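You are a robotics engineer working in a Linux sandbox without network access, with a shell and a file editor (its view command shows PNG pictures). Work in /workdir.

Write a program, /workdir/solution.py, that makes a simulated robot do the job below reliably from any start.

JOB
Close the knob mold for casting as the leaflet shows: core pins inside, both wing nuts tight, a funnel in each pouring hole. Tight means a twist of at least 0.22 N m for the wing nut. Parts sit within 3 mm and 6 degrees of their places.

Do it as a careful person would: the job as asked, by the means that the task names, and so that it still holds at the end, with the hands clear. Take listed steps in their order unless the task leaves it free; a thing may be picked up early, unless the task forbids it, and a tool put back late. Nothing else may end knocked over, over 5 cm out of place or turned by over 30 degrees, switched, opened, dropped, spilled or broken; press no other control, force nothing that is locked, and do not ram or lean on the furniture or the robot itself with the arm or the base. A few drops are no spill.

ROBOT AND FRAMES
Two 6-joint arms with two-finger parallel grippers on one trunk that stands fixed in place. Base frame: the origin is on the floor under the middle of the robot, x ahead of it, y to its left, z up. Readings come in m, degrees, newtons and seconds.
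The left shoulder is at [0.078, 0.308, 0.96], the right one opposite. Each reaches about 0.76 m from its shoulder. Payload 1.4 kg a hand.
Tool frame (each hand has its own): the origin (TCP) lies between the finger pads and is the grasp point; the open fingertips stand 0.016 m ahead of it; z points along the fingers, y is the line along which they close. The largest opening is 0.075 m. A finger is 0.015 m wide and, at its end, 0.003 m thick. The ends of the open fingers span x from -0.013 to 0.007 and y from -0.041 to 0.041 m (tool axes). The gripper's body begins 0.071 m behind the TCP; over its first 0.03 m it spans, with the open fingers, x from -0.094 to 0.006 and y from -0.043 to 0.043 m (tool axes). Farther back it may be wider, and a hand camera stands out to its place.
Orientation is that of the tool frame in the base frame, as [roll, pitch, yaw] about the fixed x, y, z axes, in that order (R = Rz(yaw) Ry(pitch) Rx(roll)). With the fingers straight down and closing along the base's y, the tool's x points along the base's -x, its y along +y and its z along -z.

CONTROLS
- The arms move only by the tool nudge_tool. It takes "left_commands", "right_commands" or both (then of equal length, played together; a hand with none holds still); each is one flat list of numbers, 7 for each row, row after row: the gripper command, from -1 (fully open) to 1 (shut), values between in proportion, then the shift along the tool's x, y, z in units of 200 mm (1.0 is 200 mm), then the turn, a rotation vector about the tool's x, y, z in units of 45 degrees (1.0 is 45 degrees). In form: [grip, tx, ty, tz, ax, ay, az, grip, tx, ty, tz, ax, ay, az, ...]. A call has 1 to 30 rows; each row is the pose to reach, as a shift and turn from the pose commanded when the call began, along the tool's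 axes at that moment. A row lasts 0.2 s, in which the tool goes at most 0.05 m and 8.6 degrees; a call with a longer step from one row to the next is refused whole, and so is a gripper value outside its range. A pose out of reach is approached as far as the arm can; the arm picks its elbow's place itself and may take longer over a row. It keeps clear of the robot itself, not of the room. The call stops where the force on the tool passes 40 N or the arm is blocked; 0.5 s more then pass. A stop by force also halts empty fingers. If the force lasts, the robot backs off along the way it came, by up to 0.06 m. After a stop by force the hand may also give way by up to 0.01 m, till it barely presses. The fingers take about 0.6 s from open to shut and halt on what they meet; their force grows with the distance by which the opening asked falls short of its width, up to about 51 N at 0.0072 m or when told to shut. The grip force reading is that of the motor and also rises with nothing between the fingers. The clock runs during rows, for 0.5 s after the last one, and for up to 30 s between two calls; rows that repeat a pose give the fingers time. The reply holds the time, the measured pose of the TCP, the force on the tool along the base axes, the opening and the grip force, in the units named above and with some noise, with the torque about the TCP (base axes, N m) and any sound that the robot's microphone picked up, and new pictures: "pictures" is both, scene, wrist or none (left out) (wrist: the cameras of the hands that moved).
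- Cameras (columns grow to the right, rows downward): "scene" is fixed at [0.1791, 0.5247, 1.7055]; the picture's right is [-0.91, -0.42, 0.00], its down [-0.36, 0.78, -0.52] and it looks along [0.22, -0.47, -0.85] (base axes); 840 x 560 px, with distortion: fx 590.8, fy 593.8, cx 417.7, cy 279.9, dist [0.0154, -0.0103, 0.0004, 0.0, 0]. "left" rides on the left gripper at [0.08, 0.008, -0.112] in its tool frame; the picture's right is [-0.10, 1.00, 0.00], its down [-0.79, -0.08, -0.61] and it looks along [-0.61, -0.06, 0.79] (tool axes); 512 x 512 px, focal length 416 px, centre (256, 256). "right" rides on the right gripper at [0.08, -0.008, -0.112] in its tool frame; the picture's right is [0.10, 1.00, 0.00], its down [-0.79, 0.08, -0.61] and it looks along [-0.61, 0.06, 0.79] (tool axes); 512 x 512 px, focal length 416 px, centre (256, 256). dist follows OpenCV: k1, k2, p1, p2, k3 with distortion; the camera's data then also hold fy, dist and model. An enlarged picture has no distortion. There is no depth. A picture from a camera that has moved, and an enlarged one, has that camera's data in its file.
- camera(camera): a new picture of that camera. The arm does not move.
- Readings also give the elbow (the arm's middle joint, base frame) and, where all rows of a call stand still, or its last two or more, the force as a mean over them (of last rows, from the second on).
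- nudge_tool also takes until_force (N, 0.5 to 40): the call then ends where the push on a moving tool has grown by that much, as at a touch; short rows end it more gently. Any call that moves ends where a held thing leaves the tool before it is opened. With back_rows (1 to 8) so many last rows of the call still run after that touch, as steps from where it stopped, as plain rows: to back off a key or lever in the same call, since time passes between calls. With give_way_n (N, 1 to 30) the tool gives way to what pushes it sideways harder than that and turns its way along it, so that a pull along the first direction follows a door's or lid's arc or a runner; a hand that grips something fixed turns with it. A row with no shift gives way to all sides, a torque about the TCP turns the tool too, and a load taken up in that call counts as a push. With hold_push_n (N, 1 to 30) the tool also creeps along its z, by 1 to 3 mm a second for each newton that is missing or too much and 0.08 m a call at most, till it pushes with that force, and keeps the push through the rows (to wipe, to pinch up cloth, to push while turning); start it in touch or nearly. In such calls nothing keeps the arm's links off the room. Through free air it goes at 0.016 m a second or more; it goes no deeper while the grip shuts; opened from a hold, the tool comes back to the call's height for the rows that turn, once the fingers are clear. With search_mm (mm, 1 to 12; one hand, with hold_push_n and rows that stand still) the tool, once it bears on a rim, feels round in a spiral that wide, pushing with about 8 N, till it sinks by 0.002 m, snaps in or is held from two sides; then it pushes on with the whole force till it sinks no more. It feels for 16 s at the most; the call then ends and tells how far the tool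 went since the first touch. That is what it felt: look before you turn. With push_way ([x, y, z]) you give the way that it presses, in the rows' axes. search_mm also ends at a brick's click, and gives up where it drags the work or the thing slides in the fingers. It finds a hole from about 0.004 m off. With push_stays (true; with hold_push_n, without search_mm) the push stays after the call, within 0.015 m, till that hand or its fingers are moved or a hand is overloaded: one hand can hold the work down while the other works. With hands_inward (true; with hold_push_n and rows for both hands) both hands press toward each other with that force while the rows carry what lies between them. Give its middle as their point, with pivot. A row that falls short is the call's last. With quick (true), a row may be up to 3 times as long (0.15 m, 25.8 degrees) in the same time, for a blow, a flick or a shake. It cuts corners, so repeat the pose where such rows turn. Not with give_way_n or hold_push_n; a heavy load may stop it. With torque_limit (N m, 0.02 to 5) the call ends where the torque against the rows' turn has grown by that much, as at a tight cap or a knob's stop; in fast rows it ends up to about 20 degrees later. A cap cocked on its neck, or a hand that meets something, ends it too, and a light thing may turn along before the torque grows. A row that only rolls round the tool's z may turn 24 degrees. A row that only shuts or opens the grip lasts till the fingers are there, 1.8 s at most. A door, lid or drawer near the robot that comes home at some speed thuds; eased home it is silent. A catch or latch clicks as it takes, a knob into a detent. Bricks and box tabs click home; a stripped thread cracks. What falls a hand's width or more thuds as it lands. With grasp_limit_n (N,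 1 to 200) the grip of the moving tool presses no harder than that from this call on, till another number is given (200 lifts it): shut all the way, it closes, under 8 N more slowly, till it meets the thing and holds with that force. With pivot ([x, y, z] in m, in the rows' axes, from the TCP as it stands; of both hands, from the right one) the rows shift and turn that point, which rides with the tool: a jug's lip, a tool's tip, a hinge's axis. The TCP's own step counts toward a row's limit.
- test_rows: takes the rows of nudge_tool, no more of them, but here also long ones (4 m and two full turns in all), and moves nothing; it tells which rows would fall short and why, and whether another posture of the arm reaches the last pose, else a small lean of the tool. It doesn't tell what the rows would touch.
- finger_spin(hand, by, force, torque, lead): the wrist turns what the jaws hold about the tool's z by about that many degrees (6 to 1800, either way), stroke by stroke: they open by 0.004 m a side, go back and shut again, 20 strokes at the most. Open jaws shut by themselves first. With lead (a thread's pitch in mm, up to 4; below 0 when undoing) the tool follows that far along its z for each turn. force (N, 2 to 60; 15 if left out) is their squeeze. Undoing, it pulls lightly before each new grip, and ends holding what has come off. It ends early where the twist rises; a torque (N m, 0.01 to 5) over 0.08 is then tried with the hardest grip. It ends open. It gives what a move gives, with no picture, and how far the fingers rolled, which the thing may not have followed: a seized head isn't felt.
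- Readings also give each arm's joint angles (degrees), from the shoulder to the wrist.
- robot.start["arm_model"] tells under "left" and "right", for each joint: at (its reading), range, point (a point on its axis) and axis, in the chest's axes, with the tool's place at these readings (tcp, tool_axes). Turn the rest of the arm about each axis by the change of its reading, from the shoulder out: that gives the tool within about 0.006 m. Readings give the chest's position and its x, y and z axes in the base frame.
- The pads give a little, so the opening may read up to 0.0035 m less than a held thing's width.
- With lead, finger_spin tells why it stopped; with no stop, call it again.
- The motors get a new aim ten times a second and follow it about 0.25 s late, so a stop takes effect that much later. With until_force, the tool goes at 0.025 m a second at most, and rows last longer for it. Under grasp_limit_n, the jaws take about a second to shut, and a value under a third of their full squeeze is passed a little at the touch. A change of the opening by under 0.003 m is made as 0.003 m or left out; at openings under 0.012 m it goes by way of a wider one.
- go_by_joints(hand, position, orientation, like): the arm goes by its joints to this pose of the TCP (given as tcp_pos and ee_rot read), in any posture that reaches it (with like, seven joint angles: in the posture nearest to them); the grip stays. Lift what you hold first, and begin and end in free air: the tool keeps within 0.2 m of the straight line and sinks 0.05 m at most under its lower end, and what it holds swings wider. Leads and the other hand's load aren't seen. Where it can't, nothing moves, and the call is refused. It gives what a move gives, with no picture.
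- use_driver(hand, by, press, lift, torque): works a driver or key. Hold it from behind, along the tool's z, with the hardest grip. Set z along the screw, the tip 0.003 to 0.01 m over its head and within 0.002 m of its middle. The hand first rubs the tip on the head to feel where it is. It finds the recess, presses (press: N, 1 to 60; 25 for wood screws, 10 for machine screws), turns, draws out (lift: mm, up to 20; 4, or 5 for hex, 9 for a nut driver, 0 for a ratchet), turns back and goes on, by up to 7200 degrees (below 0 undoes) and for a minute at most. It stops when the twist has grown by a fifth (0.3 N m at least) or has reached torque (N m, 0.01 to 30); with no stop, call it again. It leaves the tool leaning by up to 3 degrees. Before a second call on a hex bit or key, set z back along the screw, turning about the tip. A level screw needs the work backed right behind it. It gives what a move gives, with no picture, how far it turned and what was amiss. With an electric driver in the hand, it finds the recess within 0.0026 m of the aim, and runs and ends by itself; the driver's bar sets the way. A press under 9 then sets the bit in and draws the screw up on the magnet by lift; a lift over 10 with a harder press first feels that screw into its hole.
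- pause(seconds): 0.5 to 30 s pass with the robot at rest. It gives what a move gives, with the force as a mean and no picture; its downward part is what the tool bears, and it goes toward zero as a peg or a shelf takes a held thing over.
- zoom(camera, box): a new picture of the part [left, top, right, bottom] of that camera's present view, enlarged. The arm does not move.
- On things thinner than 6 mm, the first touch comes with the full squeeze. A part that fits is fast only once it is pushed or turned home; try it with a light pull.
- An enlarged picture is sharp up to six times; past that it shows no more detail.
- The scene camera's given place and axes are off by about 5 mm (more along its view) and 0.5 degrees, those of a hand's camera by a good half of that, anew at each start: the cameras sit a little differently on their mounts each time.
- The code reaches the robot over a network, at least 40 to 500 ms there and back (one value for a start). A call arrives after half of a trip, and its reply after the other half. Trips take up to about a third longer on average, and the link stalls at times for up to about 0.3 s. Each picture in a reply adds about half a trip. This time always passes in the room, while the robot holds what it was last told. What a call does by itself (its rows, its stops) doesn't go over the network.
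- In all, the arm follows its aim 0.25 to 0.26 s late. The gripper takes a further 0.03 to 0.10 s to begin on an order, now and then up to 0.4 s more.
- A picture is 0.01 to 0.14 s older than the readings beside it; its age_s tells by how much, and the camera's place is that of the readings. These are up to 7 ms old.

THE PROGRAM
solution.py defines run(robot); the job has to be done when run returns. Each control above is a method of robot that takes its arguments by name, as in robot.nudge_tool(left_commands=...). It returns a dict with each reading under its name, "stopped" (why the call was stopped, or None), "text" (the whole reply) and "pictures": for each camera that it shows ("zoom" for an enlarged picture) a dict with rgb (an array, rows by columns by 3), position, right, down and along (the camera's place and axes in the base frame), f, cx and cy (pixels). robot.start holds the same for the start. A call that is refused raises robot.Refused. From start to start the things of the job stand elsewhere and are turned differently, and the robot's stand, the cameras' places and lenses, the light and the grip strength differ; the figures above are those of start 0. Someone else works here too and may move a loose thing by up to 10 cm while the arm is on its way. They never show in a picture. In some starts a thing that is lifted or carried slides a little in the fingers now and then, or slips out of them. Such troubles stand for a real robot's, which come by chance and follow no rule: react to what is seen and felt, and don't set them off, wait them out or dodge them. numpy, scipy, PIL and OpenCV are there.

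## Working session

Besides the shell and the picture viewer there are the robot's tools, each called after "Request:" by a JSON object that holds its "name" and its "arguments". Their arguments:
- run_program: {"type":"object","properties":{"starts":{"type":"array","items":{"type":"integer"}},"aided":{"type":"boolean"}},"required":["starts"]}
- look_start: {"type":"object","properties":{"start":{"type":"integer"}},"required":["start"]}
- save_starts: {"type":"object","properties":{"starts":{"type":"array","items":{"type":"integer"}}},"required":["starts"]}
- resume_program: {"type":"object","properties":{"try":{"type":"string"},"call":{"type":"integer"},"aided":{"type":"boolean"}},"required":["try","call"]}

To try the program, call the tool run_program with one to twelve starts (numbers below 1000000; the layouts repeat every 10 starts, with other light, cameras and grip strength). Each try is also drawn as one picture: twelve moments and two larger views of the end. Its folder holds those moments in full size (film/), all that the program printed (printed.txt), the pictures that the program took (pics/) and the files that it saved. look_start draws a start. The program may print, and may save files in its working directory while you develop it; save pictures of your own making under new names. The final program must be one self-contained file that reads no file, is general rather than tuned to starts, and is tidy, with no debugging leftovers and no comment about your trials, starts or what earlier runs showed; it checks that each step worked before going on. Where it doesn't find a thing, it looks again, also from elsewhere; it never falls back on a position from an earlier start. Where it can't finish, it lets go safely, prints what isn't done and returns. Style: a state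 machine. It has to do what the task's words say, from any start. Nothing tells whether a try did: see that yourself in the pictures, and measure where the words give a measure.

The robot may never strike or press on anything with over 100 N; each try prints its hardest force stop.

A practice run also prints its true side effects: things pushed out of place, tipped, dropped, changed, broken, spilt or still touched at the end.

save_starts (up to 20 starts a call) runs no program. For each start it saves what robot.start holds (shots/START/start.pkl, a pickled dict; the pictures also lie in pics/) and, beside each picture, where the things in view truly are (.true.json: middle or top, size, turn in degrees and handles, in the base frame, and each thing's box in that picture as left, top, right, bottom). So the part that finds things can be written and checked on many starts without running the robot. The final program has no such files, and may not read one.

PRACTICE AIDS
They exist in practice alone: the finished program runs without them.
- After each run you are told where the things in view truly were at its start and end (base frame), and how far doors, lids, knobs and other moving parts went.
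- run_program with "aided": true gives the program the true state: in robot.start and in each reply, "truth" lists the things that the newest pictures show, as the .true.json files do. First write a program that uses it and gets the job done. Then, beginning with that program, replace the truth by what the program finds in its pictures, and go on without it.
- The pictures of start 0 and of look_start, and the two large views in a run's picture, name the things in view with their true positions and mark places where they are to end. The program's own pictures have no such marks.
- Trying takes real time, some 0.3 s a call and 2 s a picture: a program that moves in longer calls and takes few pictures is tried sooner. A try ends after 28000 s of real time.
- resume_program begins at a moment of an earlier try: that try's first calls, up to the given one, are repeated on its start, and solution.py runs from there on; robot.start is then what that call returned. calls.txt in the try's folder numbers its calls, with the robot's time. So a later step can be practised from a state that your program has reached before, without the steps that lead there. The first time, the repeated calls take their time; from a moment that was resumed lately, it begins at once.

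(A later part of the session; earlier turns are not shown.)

```bash
cd /workdir && ls && wc -l src/*.py && cat mk.sh main.py
```

```text
an1.py
an2.py
an3.py
dbg.pkl
dev.py
devkit.py
dims.py
ed.py
fitdims.py
lay.py
lay2.py
layouts.pkl
lg.sh
lgs.sh
m1.py
m10.py
m11.py
m2.py
m3.py
m4.py
m4lib.py
m5.py
m6.py
m6lib.py
m7.py
m8.py
m9.py
m9lib.py
main.py
mk.sh
mlib.py
mont.py
pics
plot.py
pnp.pkl
pnp.py
probe.py
replay.py
rp
runs
shots
sol_044.py
solution.py
src
src_044
start0
sv.py
t.py
tfind.py
tfind2.py
tp.py
tplan.py
tplan2.py
v
x_sing.py
   102 src/a_geo.py
   150 src/b_shape.py
   130 src/c_parts.py
   202 src/d_view.py
   156 src/e_kinds.py
    92 src/f_kin.py
   200 src/g_arm.py
    94 src/h_room.py
   131 src/i_plan.py
   290 src/k_cell.py
   188 src/l_find.py
   347 src/n_bench.py
   112 src/p_nuts.py
   223 src/q_job.py
  2417 total
#!/bin/bash
cd /workdir && cat src/[a-y]_*.py devkit.py mlib.py "$@" > solution.py && python3 -c "import solution"
_run=Job.run
def _wrap(name):
    f=getattr(Job,name)
    def g(self):
        save(self,'c%d'%_T['calls']) if name in('do_choose',) and not _T.get('replay') else None
        return f(self)
    setattr(Job,name,g)
_wrap('do_choose')
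def run(robot):
    robot=Spy(robot)
    if RESUME: job=restore(robot,RESUME); job.run(State.CHOOSE)
    else: Job(robot).run()
    note('END')
RESUME=None
```

```bash
cd /workdir && cat src/a_geo.py src/b_shape.py src/c_parts.py
```

```text
from enum import Enum, auto
from functools import lru_cache
from itertools import accumulate, product

import cv2
import numpy as np
from scipy import ndimage
from scipy.spatial import ConvexHull
from scipy.spatial.transform import Rotation

MM = 1e-3
DEG = np.pi / 180
EX, EY, EZ = np.eye(3)


# ---------------------------------------------------------------- frames

def norm(v):
    return float(np.linalg.norm(v))


def unit(v):
    v = np.asarray(v, float)
    return v / np.maximum(np.linalg.norm(v, axis=-1, keepdims=True), 1e-12)


def rot(vector):
    return cv2.Rodrigues(np.asarray(vector, float))[0]


def rotvec(R):
    return Rotation.from_matrix(R).as_rotvec()


def frame(R=None, p=(0, 0, 0)):
    T = np.eye(4)
    if R is not None:
        T[:3, :3] = R
    T[:3, 3] = p
    return T


def shift(x=0.0, y=0.0, z=0.0):
    return frame(None, (x, y, z))


def turn(axis, angle):
    return frame(rot(np.asarray(axis, float) * angle))


def inv(T):
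    return frame(T[:3, :3].T, -T[:3, :3].T @ T[:3, 3])


def apply(T, points):
    return np.asarray(points, float) @ T[:3, :3].T + T[:3, 3]


def moved(T, step):
    """T shifted by step[:3] and turned about its own origin by step[3:], both in the outer axes."""
    return frame(rot(step[3:]) @ T[:3, :3], T[:3, 3] + step[:3])


def gap(A, B):
    """The step that takes B to A."""
    return np.r_[A[:3, 3] - B[:3, 3], rotvec(A[:3, :3] @ B[:3, :3].T)]


def raised(T, dz):
    return shift(z=dz) @ T


def heading(v):
    return float(np.arctan2(v[1], v[0]))


def wrap(angle, period=2 * np.pi):
    return (angle + period / 2) % period - period / 2


def tilt(T):
    return float(np.arccos(np.clip(T[2, 2], -1, 1)))


def aligning(a, b):
    """The smallest rotation that takes direction a to direction b."""
    axis = np.cross(a, b)
    return rot(unit(axis) * np.arctan2(norm(axis), np.dot(a, b)))


def tool_turn(yaw, pitch=0.0, roll=0.0):
    """The tool pointing down, leant by pitch toward its camera's far side and by roll sideways (degrees)."""
    return turn(EZ, yaw * DEG) @ turn(EY, -pitch * DEG) @ turn(EX, roll * DEG) @ turn(EY, np.pi)


def levelled(T):
    return frame(aligning(T[:3, 2], EZ) @ T[:3, :3], T[:3, 3])


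def flat(T):
    """Where a pose lies and how it is turned, seen from above."""
    return frame(rot(EZ * wrap(heading(T[:3, 0]), np.pi)), (*T[:2, 3], 0))


# ---------------------------------------------------------------- shapes

class Hull:
    """A convex solid, as its corners and its bounding planes."""

    def __init__(self, corners):
        hull = ConvexHull(corners)
        self.corners = np.asarray(corners, float)[hull.vertices]
        self.planes = np.unique(np.round(hull.equations, 7), axis=0)
        self.centre = self.corners.mean(0)
        self.radius = float(np.linalg.norm(self.corners - self.centre, axis=1).max())

    def distance(self, points):
        """A lower bound of each point's distance from the solid; below zero inside it."""
        return (points @ self.planes[:, :3].T + self.planes[:, 3]).max(-1)

    def hides(self, eye, points, grow):
        """Whether the solid, grown by a margin, lies between the eye and each point."""
        start = self.planes[:, :3] @ eye + self.planes[:, 3] - grow
        slope = (points - eye) @ self.planes[:, :3].T
        slope = np.where(np.abs(slope) < 1e-12, 1e-12, slope)
        t = -start / slope
        enter = np.where(slope < 0, t, 0).max(1)
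        leave = np.where(slope > 0, t, 1).min(1)
        return enter < np.minimum(leave, 1)


class Shape:
    """What a camera can see of a thing (edges, outlines of round bodies) and the solids it is made of.

    All building methods take millimetres."""

    def __init__(self, spacing=2.0):
        self.spacing = spacing
        self.edges = np.zeros((0, 13))    # point, tangent, normals of the two faces, weight
        self.cones = []
        self.hulls = []

    def _add(self, points, tangents, first, second, weight):
        columns = np.broadcast_arrays(points * MM, unit(tangents), unit(first), unit(second))
        self.edges = np.vstack([self.edges, np.c_[np.hstack(columns), np.full(len(points), weight)]])

    def line(self, a, b, first, second, weight=1.0):
        a, b = np.array(a, float), np.array(b, float)
        count = max(2, int(norm(b - a) / self.spacing))
        along = (np.arange(count)[:, None] + 0.5) / count
        self._add(a + along * (b - a), b - a, first, second, weight)
        return self

    def ring(self, x, y, z, radius, first=(0, 1), second=(0, 1), weight=1.0):
        """A level circle; the normals of its two faces are given as (outward, upward)."""
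        count = max(20, int(2 * np.pi * radius / min(self.spacing, 1.5)))
        a = np.arange(count) * 2 * np.pi / count
        out = np.c_[np.cos(a), np.sin(a), 0 * a]
        self._add((x, y, z) + radius * out, np.cross(EZ, out), first[0] * out + first[1] * EZ,
                  second[0] * out + second[1] * EZ, weight)
        return self

    def solid(self, corners):
        self.hulls.append(Hull(np.asarray(corners, float) * MM))
        return self

    def prism(self, outline, low, high, foot=0.5, weight=1.0):
        """An upright prism over a convex, counter-clockwise outline."""
        outline = np.array(outline, float)
        sides = np.roll(outline, -1, 0) - outline
        normals = np.c_[sides[:, 1], -sides[:, 0], np.zeros(len(sides))]
        for i, (a, side) in enumerate(zip(outline, sides)):
            self.line((*a, high), (*(a + side), high), normals[i], EZ, weight)
            self.line((*a, low), (*a, high), normals[i], normals[i - 1], weight * 0.5)
            if foot:
                self.line((*a, low), (*(a + side), low), normals[i], -EZ, weight * foot)
        return self.solid([(*a, z) for a in outline for z in (low, high)])

    def box(self, length, width, low, high, x=0.0, y=0.0, foot=0.5, weight=1.0):
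        signs = np.array([(-1, -1), (1, -1), (1, 1), (-1, 1)])
        return self.prism((x, y) + signs * (length / 2, width / 2), low, high, foot, weight)

    def lathe(self, profile, x=0.0, y=0.0, rings=None, weight=1.0):
        """A round body from its (radius, height) profile, bottom to top; rings weighs each circle."""
        profile = np.array(profile, float)
        steps = np.diff(profile, axis=0)
        normals = np.vstack([(0, -1), np.c_[steps[:, 1], -steps[:, 0]], (0, 1)])
        a = np.arange(16) * np.pi / 8
        for i, (r, z) in enumerate(profile):
            if rings is None or rings[i]:
                self.ring(x, y, z, r, normals[i], normals[i + 1], weight * (1 if rings is None else rings[i]))
        for (r0, z0), (r1, z1) in zip(profile, profile[1:]):
            if z1 - z0 > 0.1:
                self.solid([(x + r * np.cos(t), y + r * np.sin(t), z) for t in a for r, z in ((r0, z0), (r1, z1))])
            if z1 - z0 > 2:
                count = max(2, int((z1 - z0) / min(self.spacing, 1.5)))
                self.cones.append((np.eye(4), np.array([x, y, r0, z0, r1, z1]) * MM, count, weight))
        return self

    def join(self, other, T):
        """Take in another shape that stands at T."""
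        e = other.edges
        turned = [e[:, i:i + 3] @ T[:3, :3].T for i in (3, 6, 9)]
        self.edges = np.vstack([self.edges, np.c_[apply(T, e[:, :3]), np.hstack(turned), e[:, 12]]])
        self.cones += [(T @ F, *rest) for F, *rest in other.cones]
        self.hulls += [Hull(apply(T, hull.corners)) for hull in other.hulls]
        return self

    def squeezed(self, factor):
        """A copy that is narrower along y."""
        other = Shape()
        other.edges = self.edges * np.r_[1, factor, np.ones(11)]
        other.cones = [(F, size * (1, factor, 1, 1, 1, 1), *rest) for F, size, *rest in self.cones]
        other.hulls = [Hull(hull.corners * (1, factor, 1)) for hull in self.hulls]
        return other

    def corners(self):
        return np.vstack([hull.corners for hull in self.hulls])

    def hides(self, eye, points, grow):
        hidden = np.zeros(len(points), bool)
        rays = unit(points - eye)
        for hull in self.hulls:
            off = np.linalg.norm(np.cross(rays, hull.centre - eye), axis=1)
            near = (off < hull.radius + 2 * abs(grow)) & ~hidden
            if near.any():
                hidden[near] = hull.hides(eye, points[near], grow)
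        return hidden

    def contour(self, eye):
        """Points, tangents and weights of all the lines seen from a place in the shape's frame."""
        e = self.edges
        to_eye = unit(eye - e[:, :3])
        first, second = (e[:, 6:9] * to_eye).sum(1), (e[:, 9:12] * to_eye).sum(1)
        seen = np.maximum(first, second) > 0.08
        points, tangents, weights = [e[seen, :3]], [e[seen, 3:6]], [e[seen, 12]]
        for F, (x, y, r0, z0, r1, z1), count, weight in self.cones:
            local = apply(inv(F), eye) - (x, y, 0)
            reach = r0 + (r1 - r0) * (local[2] - z0) / (z1 - z0)
            if abs(reach) >= norm(local[:2]):
                continue
            along = (np.arange(count)[:, None] + 0.5) / count
            for sign in (1, -1):
                angle = heading(local) + sign * np.arccos(reach / norm(local[:2]))
                out = np.array([np.cos(angle), np.sin(angle), 0])
                a, b = apply(F, [(x, y, z0) + r0 * out, (x, y, z1) + r1 * out])
                points.append(a + along * (b - a))
                tangents.append(np.tile(unit(b - a), (count, 1)))
                weights.append(np.full(count, weight))
        points, tangents, weights = np.vstack(points), np.vstack(tangents), np.concatenate(weights)
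        seen = ~self.hides(eye, points + 0.3 * MM * unit(eye - points), -0.15 * MM)
        return points[seen], tangents[seen], weights[seen]


# ---------------------------------------------------------------- the parts (millimetres; origin under the middle)

TABLE_Z, MAT_Z, STAND_X, STAND_Z = 0.740, 0.751, 0.16, 0.84
BASE_TOP, POCKET_FLOOR, STUD_TOP, STUD_X = 19.2, 15.0, 88.2, 82.0
PINK_TOP, TEAL_TOP, PLATE_TOP, CAVITY_X = 23.6, 27.9, 10.0, 24.0


def stud_shape():
    return Shape(0.7).lathe([(3.8, STUD_TOP - 11), (3.8, STUD_TOP - 1), (2.95, STUD_TOP)], rings=(0, 0.5, 1))


def base_shape():
    shape = Shape(3).box(210, 89.8, 3.5, BASE_TOP, foot=0.15)
    rim = [(-56, -29), (56, -29), (56, 29), (-56, 29)]
    for a, b in zip(rim, rim[1:] + rim[:1]):
        shape.line((*a, BASE_TOP), (*b, BASE_TOP), EZ, EZ)
    for x in (-STUD_X, STUD_X):
        shape.lathe([(3.8, BASE_TOP + 6.5), (3.8, STUD_TOP - 1), (2.95, STUD_TOP)], x, rings=(0, 0, 1))
        shape.solid([(x + 7.5 * np.cos(a), 7.5 * np.sin(a), z) for a in np.arange(8) * np.pi / 4
                     for z in (BASE_TOP, BASE_TOP + 6.5)])
    return shape


def pink_shape():
    shape = Shape(2).box(109.9, 55.8, 0, PINK_TOP)
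    for x in (-1, 1):
        shape.ring(x * CAVITY_X, 0, PINK_TOP, 12.1)
        for y in (-1, 1):
            shape.lathe([(4.6, PINK_TOP), (2.5, PINK_TOP + 5.3)], 46 * x, 19 * y, weight=0.5)
    return shape


def teal_shape():
    shape = Shape(2).box(109.9, 55.8, 0, TEAL_TOP)
    return shape.ring(-CAVITY_X, 0, TEAL_TOP, 5.75).ring(CAVITY_X, 0, TEAL_TOP, 5.75)


def plate_shape():
    shape = Shape(3).box(200, 50, 0, PLATE_TOP)
    for x in (-1, 1):
        shape.ring(x * CAVITY_X, 0, PLATE_TOP, 5.8).ring(x * STUD_X, 0, PLATE_TOP, 4.9)
    return shape


def pin_shape():
    profile = [(3.2, 0), (4, 0.8), (4, 10.4), (6, 10.4), (6, 28.4), (4.55, 30)]
    return Shape(0.8).lathe(profile, rings=(0.7, 0, 0, 1, 0.6, 0.6))


def funnel_shape():
    profile = [(4.2, 0), (4.95, 0.8), (4.95, 17), (7.85, 17), (17, 33), (17, 45)]
    return Shape(1.2).lathe(profile, rings=(0.7, 0, 0, 0.7, 0.1, 1)).ring(0, 0, 45, 15.3)


def nut_shape():
    shape = Shape(1).lathe([(8.5, 0), (8.5, 10.75)]).ring(0, 0, 10.75, 4.3).ring(0, 0, 0, 4.3, (0, -1), (0, -1))
    outline = [(6.35, 10.75), (8, 2.15), (12.3, 3.4), (21.5, 12.5), (22.5, 19.75), (18.6, 23.5), (11.55, 21.7)]
    wing = Shape(1).prism(outline, -1.85, 1.85, foot=1)
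    for angle in (0, np.pi):
        shape.join(wing, turn(EZ, angle) @ turn(EX, np.pi / 2))
    return shape


def board_shape():
    """The work board with its two racks and the plate's rests; the origin is the middle of its mat."""
    shape = Shape(5).solid([(x, y, z) for x in (-160, 160) for y in (-330, 330) for z in (-11, 0)])
    mat = [(-159, -329), (159, -329), (159, 329), (-159, 329)]
    for a, b in zip(mat, mat[1:] + mat[:1]):
        shape.line((*a, 0), (*b, 0), EZ, EZ)
    shape.spacing = 3
    shape.box(110, 35, 0, 18.5, -65, -270).ring(-30, -270, 18.5, 5.8).ring(-100, -270, 18.5, 5.8)
    shape.box(100, 28, 0, 10.5, -80, 160).ring(-50, 160, 10.5, 4.8).ring(-110, 160, 10.5, 4.8)
    return shape.box(70, 10, 0, 10, 100, -135, foot=0).box(70, 10, 0, 10, 100, -245, foot=0)


def leaflet_shape():
    """The leaflet on its prop, with some room at its sides; the origin is the middle of its lower edge."""
    return Shape().solid([(x, y, z) for x, z in ((0, 0), (193, 0), (134, 265)) for y in (-235, 235)])


# ---------------------------------------------------------------- the gripper (millimetres, tool frame)

def finger_lines(opening):
    """The fingers' outlines as the hand's own camera sees them."""
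    shape = Shape(1.5)
    inner = np.array([(5.5, 0, 14.5), (-5.6, 0, 14), (-18.7, 0.3, 0.5), (-51.1, 2.4, -36.5)])
    outer = np.array([(5.5, 2.9, 14.5), (8.2, 6.2, -15.7), (9.1, 17.3, -43.5)])
    for side in (-1, 1):
        near, far = ((line + (0, opening / MM / 2, 0)) * (1, side, 1) for line in (inner, outer))
        for a, b in zip(near, near[1:]):
            shape.line(a, b, -side * EY, -side * EY)
        for a, b in zip(far, far[1:]):
            shape.line(a, b, EX, EX)
        shape.line(near[0], far[0], EX, EX, 3)
    return shape


FINGER_CUTS = [(16, -6, 6, 3), (0, -19, 7, 4.6), (-16, -33, 8.2, 6.3), (-44, -58, 9, 17.5), (-66, -94, 9, 25)]


def gripper_solids(opening):
    """The fingers, from their cuts (z, least x, most x, thickness), and the gripper's body."""
    shape = Shape()
    half = opening / MM / 2
    for side in (-1, 1):
        for cuts in zip(FINGER_CUTS, FINGER_CUTS[1:]):
            shape.solid([(x, side * (half + y), z) for z, *ends, thick in cuts for x in ends for y in (0, thick)])
    wide = max(48, half + 25)
    return shape.solid([(x, y, z) for x in (-94, 8) for y in (-wide, wide) for z in (-64, -100)])


@lru_cache(maxsize=64)
def gripper_points(opening):
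    """Points on the skin of the fingers, the gripper, its camera and the wrist."""
    half = opening / MM / 2
    points = []
    depths, least, most, thick = np.array(FINGER_CUTS[::-1], float).T
    for z in (15, 10, 4, -3, -10, -18, -26, -34, -42, -50, -58, -66):
        a, b, t = (np.interp(z, depths, column) for column in (least, most, thick))
        points += [(x, side * (half + y), z) for x in np.linspace(a, b, int((b - a) / 8) + 2)
                   for y in (0, t) for side in (-1, 1)]
    for xs, ys, zs in (((-94, 8), (-50, 50), (-66, -102)), ((-78, -10), (-34, 34), (-102, -215)),
                       ((8, 66), (-12, 12), (-106, -145)), ((66, 98), (-22, 22), (-98, -132))):
        grid = np.stack(np.meshgrid(*(np.linspace(a, b, int(abs(b - a) / 11) + 2) for a, b in (xs, ys, zs))), -1)
        skin = np.ones(grid.shape[:3], bool)
        skin[1:-1, 1:-1, 1:] = False
        points += list(grid[skin])
    return np.array(points) * MM
```

```bash
cd /workdir && cat src/d_view.py src/e_kinds.py
```

```text
# ---------------------------------------------------------------- pictures and edge fitting

def camera_pose(picture):
    return frame(np.column_stack([picture[axis] for axis in ('right', 'down', 'along')]), picture['position'])


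class View:
    """One picture, the pose of its camera, and the things known to stand in the way."""

    def __init__(self, picture, pose):
        self.rgb = np.ascontiguousarray(picture['rgb'][..., :3])
        self.f = np.array([picture['f'], picture.get('fy', picture['f'])], float)
        self.centre = np.array([picture['cx'], picture['cy']], float) - 0.5
        if picture.get('dist') is not None:
            K = np.array([[self.f[0], 0, self.centre[0]], [0, self.f[1], self.centre[1]], [0, 0, 1]])
            self.rgb = cv2.undistort(self.rgb, K, np.array(picture['dist'], float))
        self.pose = pose
        self.size = np.array(self.rgb.shape[1::-1])
        self.screens = []
        self.smooth = cv2.GaussianBlur(self.rgb.astype(np.float32), (0, 0), 0.8)
        self._maps = {}

    def carry(self, T):
        """Move the camera, and all that is in its way, by T."""
        self.pose = T @ self.pose
        self.screens = [(name, shape, T @ pose, grow) for name, shape, pose, grow in self.screens]

    def local(self, points):
        return (np.asarray(points, float) - self.pose[:3, 3]) @ self.pose[:3, :3]

    def project(self, points):
        c = self.local(points)
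        return c[..., :2] / np.maximum(c[..., 2:], 1e-3) * self.f + self.centre

    def ray(self, pixels):
        flat = (np.asarray(pixels, float) - self.centre) / self.f
        return np.concatenate([flat, np.ones_like(flat[..., :1])], -1) @ self.pose[:3, :3].T

    def on_level(self, pixels, z):
        ray = self.ray(pixels)
        return self.pose[:3, 3] + ray * (z - self.pose[2, 3]) / np.minimum(ray[..., 2:], -1e-3)

    def scale(self, point):
        """Pixels to the metre at a point."""
        return self.f[0] / max(self.local(point)[2], 0.02)

    def shows(self, points, own=None, border=3):
        """Which points lie in the picture with no known thing (but their own) in front of them."""
        pixels = self.project(points)
        seen = ((pixels > border) & (pixels < self.size - 1 - border)).all(1) & (self.local(points)[:, 2] > 0.02)
        for name, shape, T, grow in self.screens:
            if name != own and seen.any():
                back = inv(T)
                seen[seen] = ~shape.hides(apply(back, self.pose[:3, 3]), apply(back, points[seen]), grow)
        return seen

    def visible(self, shape, T, own=None):
        points, tangents, weights = shape.contour(apply(inv(T), self.pose[:3, 3]))
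        seen = self.shows(apply(T, points), own)
        return points[seen], tangents[seen], weights[seen]

    def normals(self, points, tangents):
        """The pixels of points on lines, and the lines' normals in the picture."""
        pixels = self.project(points)
        along = unit(self.project(points + 0.1 * MM * tangents) - pixels)
        return pixels, np.stack([-along[..., 1], along[..., 0]], -1)

    def sample(self, pixels):
        pixels = pixels.astype(np.float32)
        return cv2.remap(self.smooth, pixels[..., 0], pixels[..., 1], cv2.INTER_LINEAR, borderMode=cv2.BORDER_REPLICATE)

    def steps(self, pixels, normals, reach):
        """How sharply the colour changes at each pixel's distance along the normals."""
        offsets = np.arange(-reach - 1, reach + 2, dtype=float)
        across = np.c_[normals[:, 1], -normals[:, 0]]
        line = pixels[:, None] + offsets[None, :, None] * normals[:, None]
        colour = sum(self.sample(line + side * across[:, None]) for side in (-1.5, 0, 1.5)) / 3
        change = (colour[:, 2:] - colour[:, :-2]) / 2
        level = colour[:, 1:-1].mean(-1)
        return np.linalg.norm(change, axis=-1) * np.sqrt(128 / (level + 20))

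    def edges_near(self, pixels, normals, reach):
        """For each pixel, the distance along its normal to the likeliest edge, and that edge's strength."""
        span = int(np.ceil(reach)) + 1
        strength = self.steps(pixels, normals, span)
        left, middle, right = strength[:, :-2], strength[:, 1:-1], strength[:, 2:]
        offsets = np.arange(-span + 1, span)
        merit = np.where((middle >= left) & (middle > right), middle / (middle + 2 * EDGE_STEP), 0)
        best = (merit * np.exp(-0.5 * (offsets / (0.8 * reach)) ** 2)).argmax(1)
        rows = np.arange(len(pixels))
        a, b, c = left[rows, best], middle[rows, best], right[rows, best]
        found = merit[rows, best] > 0
        fine = np.where(found, 0.5 * (a - c) / np.minimum(a - 2 * b + c, -1e-6), 0)
        return offsets[best] + fine, np.where(found, b, 0)

    def edge_maps(self, cell):
        """Edge strength (0 to 1) for eight directions, at one value per cell of pixels."""
        if cell not in self._maps:
            small = cv2.resize(self.smooth, None, fx=1 / cell, fy=1 / cell, interpolation=cv2.INTER_AREA)
            gain = np.sqrt(128 / (small.mean(-1) + 20)) / 8
            gx, gy = cv2.Sobel(small, -1, 1, 0), cv2.Sobel(small, -1, 0, 1)
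            across = np.float32([np.linalg.norm(gx * np.cos(a) + gy * np.sin(a), axis=-1) * gain
                                 for a in np.arange(8) * np.pi / 8])
            strength = np.maximum(across - np.roll(across, 4, 0), 0)
            self._maps[cell] = np.array([cv2.GaussianBlur(s / (s + 2 * EDGE_STEP), (0, 0), 0.6) for s in strength])
        return self._maps[cell]


EDGE_STEP = 4.0     # a colour step per pixel that counts as a fair edge


def edge_terms(view, shape, T, reach, own=None):
    """Misses (pixels) of the shape's lines at T, their slopes against a step of T, weights and strengths."""
    points, tangents, weights = view.visible(shape, T, own)
    if len(points) < 4:
        return np.zeros(0), np.zeros((0, 6)), np.zeros(0), np.zeros(0)
    world = apply(T, points)
    pixels, normals = view.normals(world, tangents @ T[:3, :3].T)
    miss, strength = view.edges_near(pixels, normals, reach)
    c = view.local(world)
    scaled = normals * view.f
    slope = np.c_[scaled / c[:, 2:], -(scaled * c[:, :2]).sum(1) / c[:, 2] ** 2] @ view.pose[:3, :3].T
    return miss, np.c_[slope, np.cross(world - T[:3, 3], slope)], weights, strength


def spread(position, angle, axes=None):
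    """A prior on a pose, from standard deviations in mm and degrees along the given axes."""
    sigma = np.r_[np.broadcast_to(position, 3) * MM, np.broadcast_to(angle, 3) * DEG]
    B = np.kron(np.eye(2), np.eye(3) if axes is None else axes)
    return B @ np.diag(sigma ** -2.0) @ B.T


class Fit:
    """A pose fitted to edges, the share of its lines that were found, and how many points of them are in view."""

    def __init__(self, pose, support, count):
        self.pose, self.support, self.count = pose, support, count


def best_of(fits):
    return max(fits, key=lambda fit: fit.support * fit.count / (fit.count + 10), default=Fit(np.eye(4), 0.0, 0))


def fit_pose(views, shape, start, prior, reach=3 * MM, own=None, expected=None):
    """Move a shape from its start until its lines lie on the pictures' edges."""
    T = start
    expected = start if expected is None else expected
    for stage in (1, 1, 0.7, 0.5, 0.35, 0.25, 0.15, 0, 0):
        rows = []
        for view in views:
            pixels = float(np.clip(stage * reach * view.scale(T[:3, 3]), 2.5, 60))
            miss, slope, weights, strength = edge_terms(view, shape, T, pixels, own)
            rows.append((miss, slope, weights, strength, np.full(len(miss), pixels)))
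        miss, slope, weights, strength, pixels = (np.concatenate(column) for column in zip(*rows))
        if len(miss) < 8:
            return Fit(T, 0.0, len(miss))
        step = np.zeros(6)
        noise = np.maximum(0.3 * pixels, 1.0)
        for _ in range(3):
            left = (miss - slope @ step) / np.maximum(0.3 * pixels, 0.6)
            w = weights * strength ** 2 / (strength ** 2 + EDGE_STEP ** 2) / (1 + left ** 2) ** 2 / noise ** 2
            information = slope.T @ (slope * w[:, None])
            step = np.linalg.solve(information + prior, slope.T @ (w * miss) + prior @ gap(expected, T))
        T = moved(T, step)
    found = (np.abs(miss - slope @ step) < 1.3) & (strength > 0.6 * EDGE_STEP)
    return Fit(T, float(weights[found].sum() / weights.sum()), len(miss))


def search_pose(view, shape, poses, radius, own=None, level=True, keep=1):
    """The best of some poses, each slid about by up to a radius (on a level, or across the view)."""
    scale = view.scale(poses[0][:3, 3])
    cell = int(np.clip(round(radius * scale / 18), 2, 6))
    span = int(np.clip(radius * scale / cell, 1, 40))
    maps = np.pad(view.edge_maps(cell), ((0, 0), (span, span), (span, span)), constant_values=0.1)
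    windows = np.lib.stride_tricks.sliding_window_view(maps, (2 * span + 1,) * 2, axis=(1, 2))
    dv, du = np.mgrid[-span:span + 1, -span:span + 1]
    favour = 1 - 0.1 * (du ** 2 + dv ** 2) / span ** 2
    results = []
    for T in poses:
        points, tangents, weights = shape.contour(apply(inv(T), view.pose[:3, 3]))
        every = len(points) // 250 + 1
        world, tangents, weights = apply(T, points[::every]), tangents[::every], weights[::every]
        seen = view.shows(world, own)
        if seen.sum() < 12:
            continue
        full = 0.7 * weights[seen].sum() + 0.3 * weights.sum() + 5
        world, weights = world[seen], weights[seen]
        pixels, normals = view.normals(world, tangents[seen] @ T[:3, :3].T)
        u, v = np.minimum((pixels + 0.5) // cell, np.array(windows.shape[2:0:-1]) - 1).astype(int).T
        way = np.round(np.arctan2(normals[:, 1], normals[:, 0]) * 8 / np.pi).astype(int) % 8
        score = np.tensordot(weights, windows[way, v, u], 1) / full * favour
        best = np.unravel_index(score.argmax(), score.shape)
        middle = world.mean(0)
        pixel = view.project(middle) + cell * np.array([du[best], dv[best]])
        if level:
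            there = view.on_level(pixel, middle[2])
        else:
            there = view.pose[:3, 3] + unit(view.ray(pixel)) * norm(middle - view.pose[:3, 3])
        results.append((float(score[best]), shift(*(there - middle)) @ T))
    return sorted(results, key=lambda result: -result[0])[:keep]


# ---------------------------------------------------------------- how each kind of part is held and how it rests

class Grasp:
    """The tool's pose in a part's frame, the part's width there, and how far to open for it.

    Only a final grasp may take the part to its seat. In a rough one the part turns as it likes; that needs a
    given direction of the part to point up."""

    def __init__(self, pose, width, opening, cost=0.0, final=True, up=None):
        self.pose, self.width, self.opening, self.cost, self.final = pose, width, opening, cost, final
        self.rough, self.up = up is not None, up

    def holds(self, opening):
        return (4 * MM if self.rough else self.width - 4.5 * MM) < opening < self.opening - 3 * MM


class Kind:
    """A kind of part: its shape, the turns that leave it unchanged, its grasps and its ways of resting."""

    def __init__(self, name, shape, twins):
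        self.name, self.shape = name, shape
        self.twins = np.array([turn(EZ, 2 * np.pi * i / twins) for i in range(twins)])
        self.round = twins > 2
        self.corners = shape.corners()
        self.middle = (self.corners.min(0) + self.corners.max(0)) / 2
        self.small = np.ptp(self.corners, axis=0).max() < 0.06
        self.grasps, self.rests, self.seats, self.entry = [], [], [], 0.0
        self.proof, self.hues, self.saturations, self.slants = 0.75, (0, 360), (0, 1), (0,)

    def _offer(self, grasp, spare=2.0):
        points = apply(grasp.pose, gripper_points(grasp.opening))
        if min(hull.distance(points).min() for hull in self.shape.hulls) > spare * MM:
            self.grasps.append(grasp)

    def pinched(self, closing, height, width, depths, pitches, final=70):
        """Add grasps that close along an axis at a height, with the fingertips so deep past that point.

        Those pitched by more than final degrees only serve to move the part elsewhere."""
        down = frame(np.column_stack([np.cross(closing, -EZ), closing, -EZ]), (0, 0, height * MM))
        for depth, pitch, (spare, cost) in product(depths, pitches, ((14, 0), (7, 3))):
            pose = down @ turn(EY, -pitch * DEG) @ shift(z=(depth - 14.5) * MM)
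            self._offer(Grasp(pose, width * MM, (width + spare) * MM, cost + 0.25 * (max(depths) - depth),
                              abs(pitch) <= final))
        return self

    def clasped(self, width, floors, offsets, overlap):
        """Add grasps across a block, with the lowest fingertip at a floor and both so far below its top.

        Rolled and skewed ones reach farther; the block may turn in a skewed one."""
        square = product([0], range(-30, 21, 10), (0, -6, 6, -12, 12))
        skewed = product((0, -8, 8, -16, 16), (27, 35, 42, 49), (0, -6, 6, -12, 12))
        for (yaw, pitch, roll), (rank, floor), x in product([*square, *skewed], enumerate(floors), offsets):
            opening = min(width + (13 + 0.5 * abs(yaw) if roll else 20), 75)
            open_tips, shut_tips = (np.array([[(u, side * half, 15) for u in (-6, 6)] for side in (-1, 1)]) * MM
                                    for half in (opening / 2 + 3, width / 2))
            pose = turn(EZ, yaw * DEG) @ turn(EX, roll * DEG) @ tool_turn(0, pitch) @ shift(z=-7 * MM)
            pose = shift(x * MM, 0, (floor - 0.42 * abs(roll)) * MM - apply(pose, open_tips)[..., 2].min()) @ pose
            if yaw * roll >= 0 and apply(pose, shut_tips)[..., 2].min(1).max() < self.corners[:, 2].max() - overlap * MM:
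                cost = 1.5 * rank + (abs(roll) + 0.7 * abs(yaw)) / 4 + 3 * abs(x) / max(offsets)
                self._offer(Grasp(pose, width * MM, opening * MM, cost, abs(yaw) < 10), 3.5)
        return self

    def scooped(self, slant, height, yaws=range(0, 360, 15)):
        """Add rough grasps for the part lying at a slant, aimed at a height on its axis; at yaw 0 they close across that."""
        rest = self.flattest(self.grounded(slant))
        aim = apply(rest, (0, 0, height * MM)) * (1, 1, 0)
        for yaw, pitch in product(yaws, (-20, 0, 20, 30, 35, 40, 45)):
            width = 2 * np.abs((apply(rest, self.corners) - aim) @ tool_turn(yaw + 90)[:3, 1]).max()
            pose = shift(*aim) @ shift(z=(2.5 + abs(pitch) / 15) * MM) @ tool_turn(yaw + 90, pitch) @ shift(z=-14.5 * MM)
            self._offer(Grasp(inv(rest) @ pose, width, 0.008 * np.ceil(width / 0.008 + 1), 5, False, rest[2, :3]))
        return self

    def flattest(self, T):
        """The pose of a lying part that is free to roll, rolled so that the axis it is pinched along is level."""
        if not self.small or not 25 * DEG < tilt(T) < 155 * DEG:
            return T
        side, axis = unit(np.cross(EZ, T[:3, 2])), T[:3, 2]
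        pinched = frame(np.column_stack([np.cross(side, axis), side, axis]), T[:3, 3])
        return pinched if self.round else pinched @ turn(EZ, np.pi / 2)

    def equals(self, T):
        """All the poses that a part at T could be taken to have."""
        flat = self.flattest(T)
        if self.round:
            return flat @ (self.twins if flat is T else self.twins[::12])
        roll = abs(T[2, 0] - flat[2, 0])
        return np.vstack([P @ self.twins for P in [flat] * int(roll < np.sin(30 * DEG)) + [T] * int(roll > np.sin(6 * DEG))])

    def grounded(self, angle):
        """The pose of the part, turned about its x axis, with its lowest point on the origin's level."""
        T = turn(EX, angle * DEG)
        middle = apply(T, self.middle)
        return shift(-middle[0], -middle[1], -apply(T, self.corners)[:, 2].min()) @ T

    def rests_at(self, angle, put=None):
        """Add a way of resting, and the slants at which the part may be let go to end that way."""
        self.rests.append((self.grounded(angle), [(self.grounded(a), abs(a - angle) * DEG) for a in put or (angle,)]))
        return self

    def looks(self, hues, saturations):
        self.hues, self.saturations = hues, saturations

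    def lies(self, slants, proof):
        """Note the slants at which the part may be found, and how much of its lines must be seen to believe in it."""
        self.slants, self.proof = slants, proof

    def tinted(self, rgb):
        """Which pixels have the part's colour."""
        hue, saturation, value = cv2.split(cv2.cvtColor(rgb / np.float32(255), cv2.COLOR_RGB2HSV))
        return ((hue - self.hues[0]) % 360 <= self.hues[1] - self.hues[0]) & (value > 0.12) \
            & (saturation >= self.saturations[0]) & (saturation <= self.saturations[1])

    def lying(self, spot):
        """Poses, finely enough spaced for a search, in which the part may lie on a spot."""
        poses = []
        for slant in self.slants:
            span = 360 if slant % 180 else 1 if self.round else 180
            poses += [shift(*spot) @ turn(EZ, yaw * DEG) @ self.grounded(slant)
                      for yaw in range(0, span, 12 if self.small else 4)]
        return poses

    def goes_to(self, offsets, height, entry):
        """Note the part's places on the base, and how far above them it meets what guides it."""
        self.seats, self.entry = [shift(x * MM, 0, height * MM) for x in offsets], entry * MM
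        return self


PINK = Kind('pink mold half', pink_shape(), 2).clasped(56, [7], (0, -22, 22, -43, 43), 7).rests_at(0)
TEAL = Kind('teal mold half', teal_shape(), 2).clasped(56, [6], (0, -22, 22, -43, 43), 8).rests_at(0)
PLATE = Kind('clamp plate', plate_shape(), 2).clasped(50, [-4, 1], (0, -25, 25, -50, 50), 6.3).rests_at(0)
PIN = Kind('core pin', pin_shape(), 24).pinched(EY, 23.5, 12, [4, 2, 0.5], range(-120, 121, 5)).scooped(90, 15).rests_at(90)
FUNNEL = Kind('funnel', funnel_shape(), 24).pinched(EY, 39, 34, [10], range(-120, 121, 5)).scooped(70, 22.5).rests_at(70)
NUT = Kind('wing nut', nut_shape(), 2).pinched(EY, 6, 17, [4, 1], range(-30, 41, 5))
NUT.pinched(EY, 6, 17, [4], (*range(-130, -30, 10), *range(50, 131, 10)), final=-1)
NUT.pinched(EX, 17.5, 45, [5, 2], (*range(0, 90, 5), *range(90, 270, 10), *range(270, 360, 5)), final=-1)
NUT.pinched(EX, 14, 45, [3, 1], (*range(70, 131, 5), *range(-130, -69, 5)), final=-1)
NUT.scooped(90, 16, (-15, 15, 165, 195)).scooped(117, 16, (-15, 15, 165, 195))
NUT.rests_at(117, (90, 117)).rests_at(0, (0, 15, -15, 30, -30))
PINK.goes_to([0], POCKET_FLOOR, 4.2)
PIN.goes_to([-CAVITY_X, CAVITY_X], 22.8, 10.4)
TEAL.goes_to([0], 38.7, 5.4)
PLATE.goes_to([0], 66.7, STUD_TOP - 66.7)
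NUT.goes_to([-STUD_X, STUD_X], 84.0, STUD_TOP - 84.0)
FUNNEL.goes_to([-CAVITY_X, CAVITY_X], 59.8, 17.0)
PINK.looks((-65, 8), (0.08, 0.55))
TEAL.looks((150, 195), (0.28, 1))
PLATE.looks((-15, 32), (0.18, 0.7))
PIN.lies((0, 90, 180), 0.72)
NUT.lies((0, 90, 117), 0.58)
FUNNEL.lies((0, 70, 180), 0.68)
PARTS = [PINK, PIN, TEAL, PLATE, NUT, FUNNEL]      # in the leaflet's order
BASE = Kind('clamp base', base_shape(), 2)
BOARD = Kind('board', board_shape(), 1)
LEAFLET = Kind('leaflet', leaflet_shape(), 1)
```

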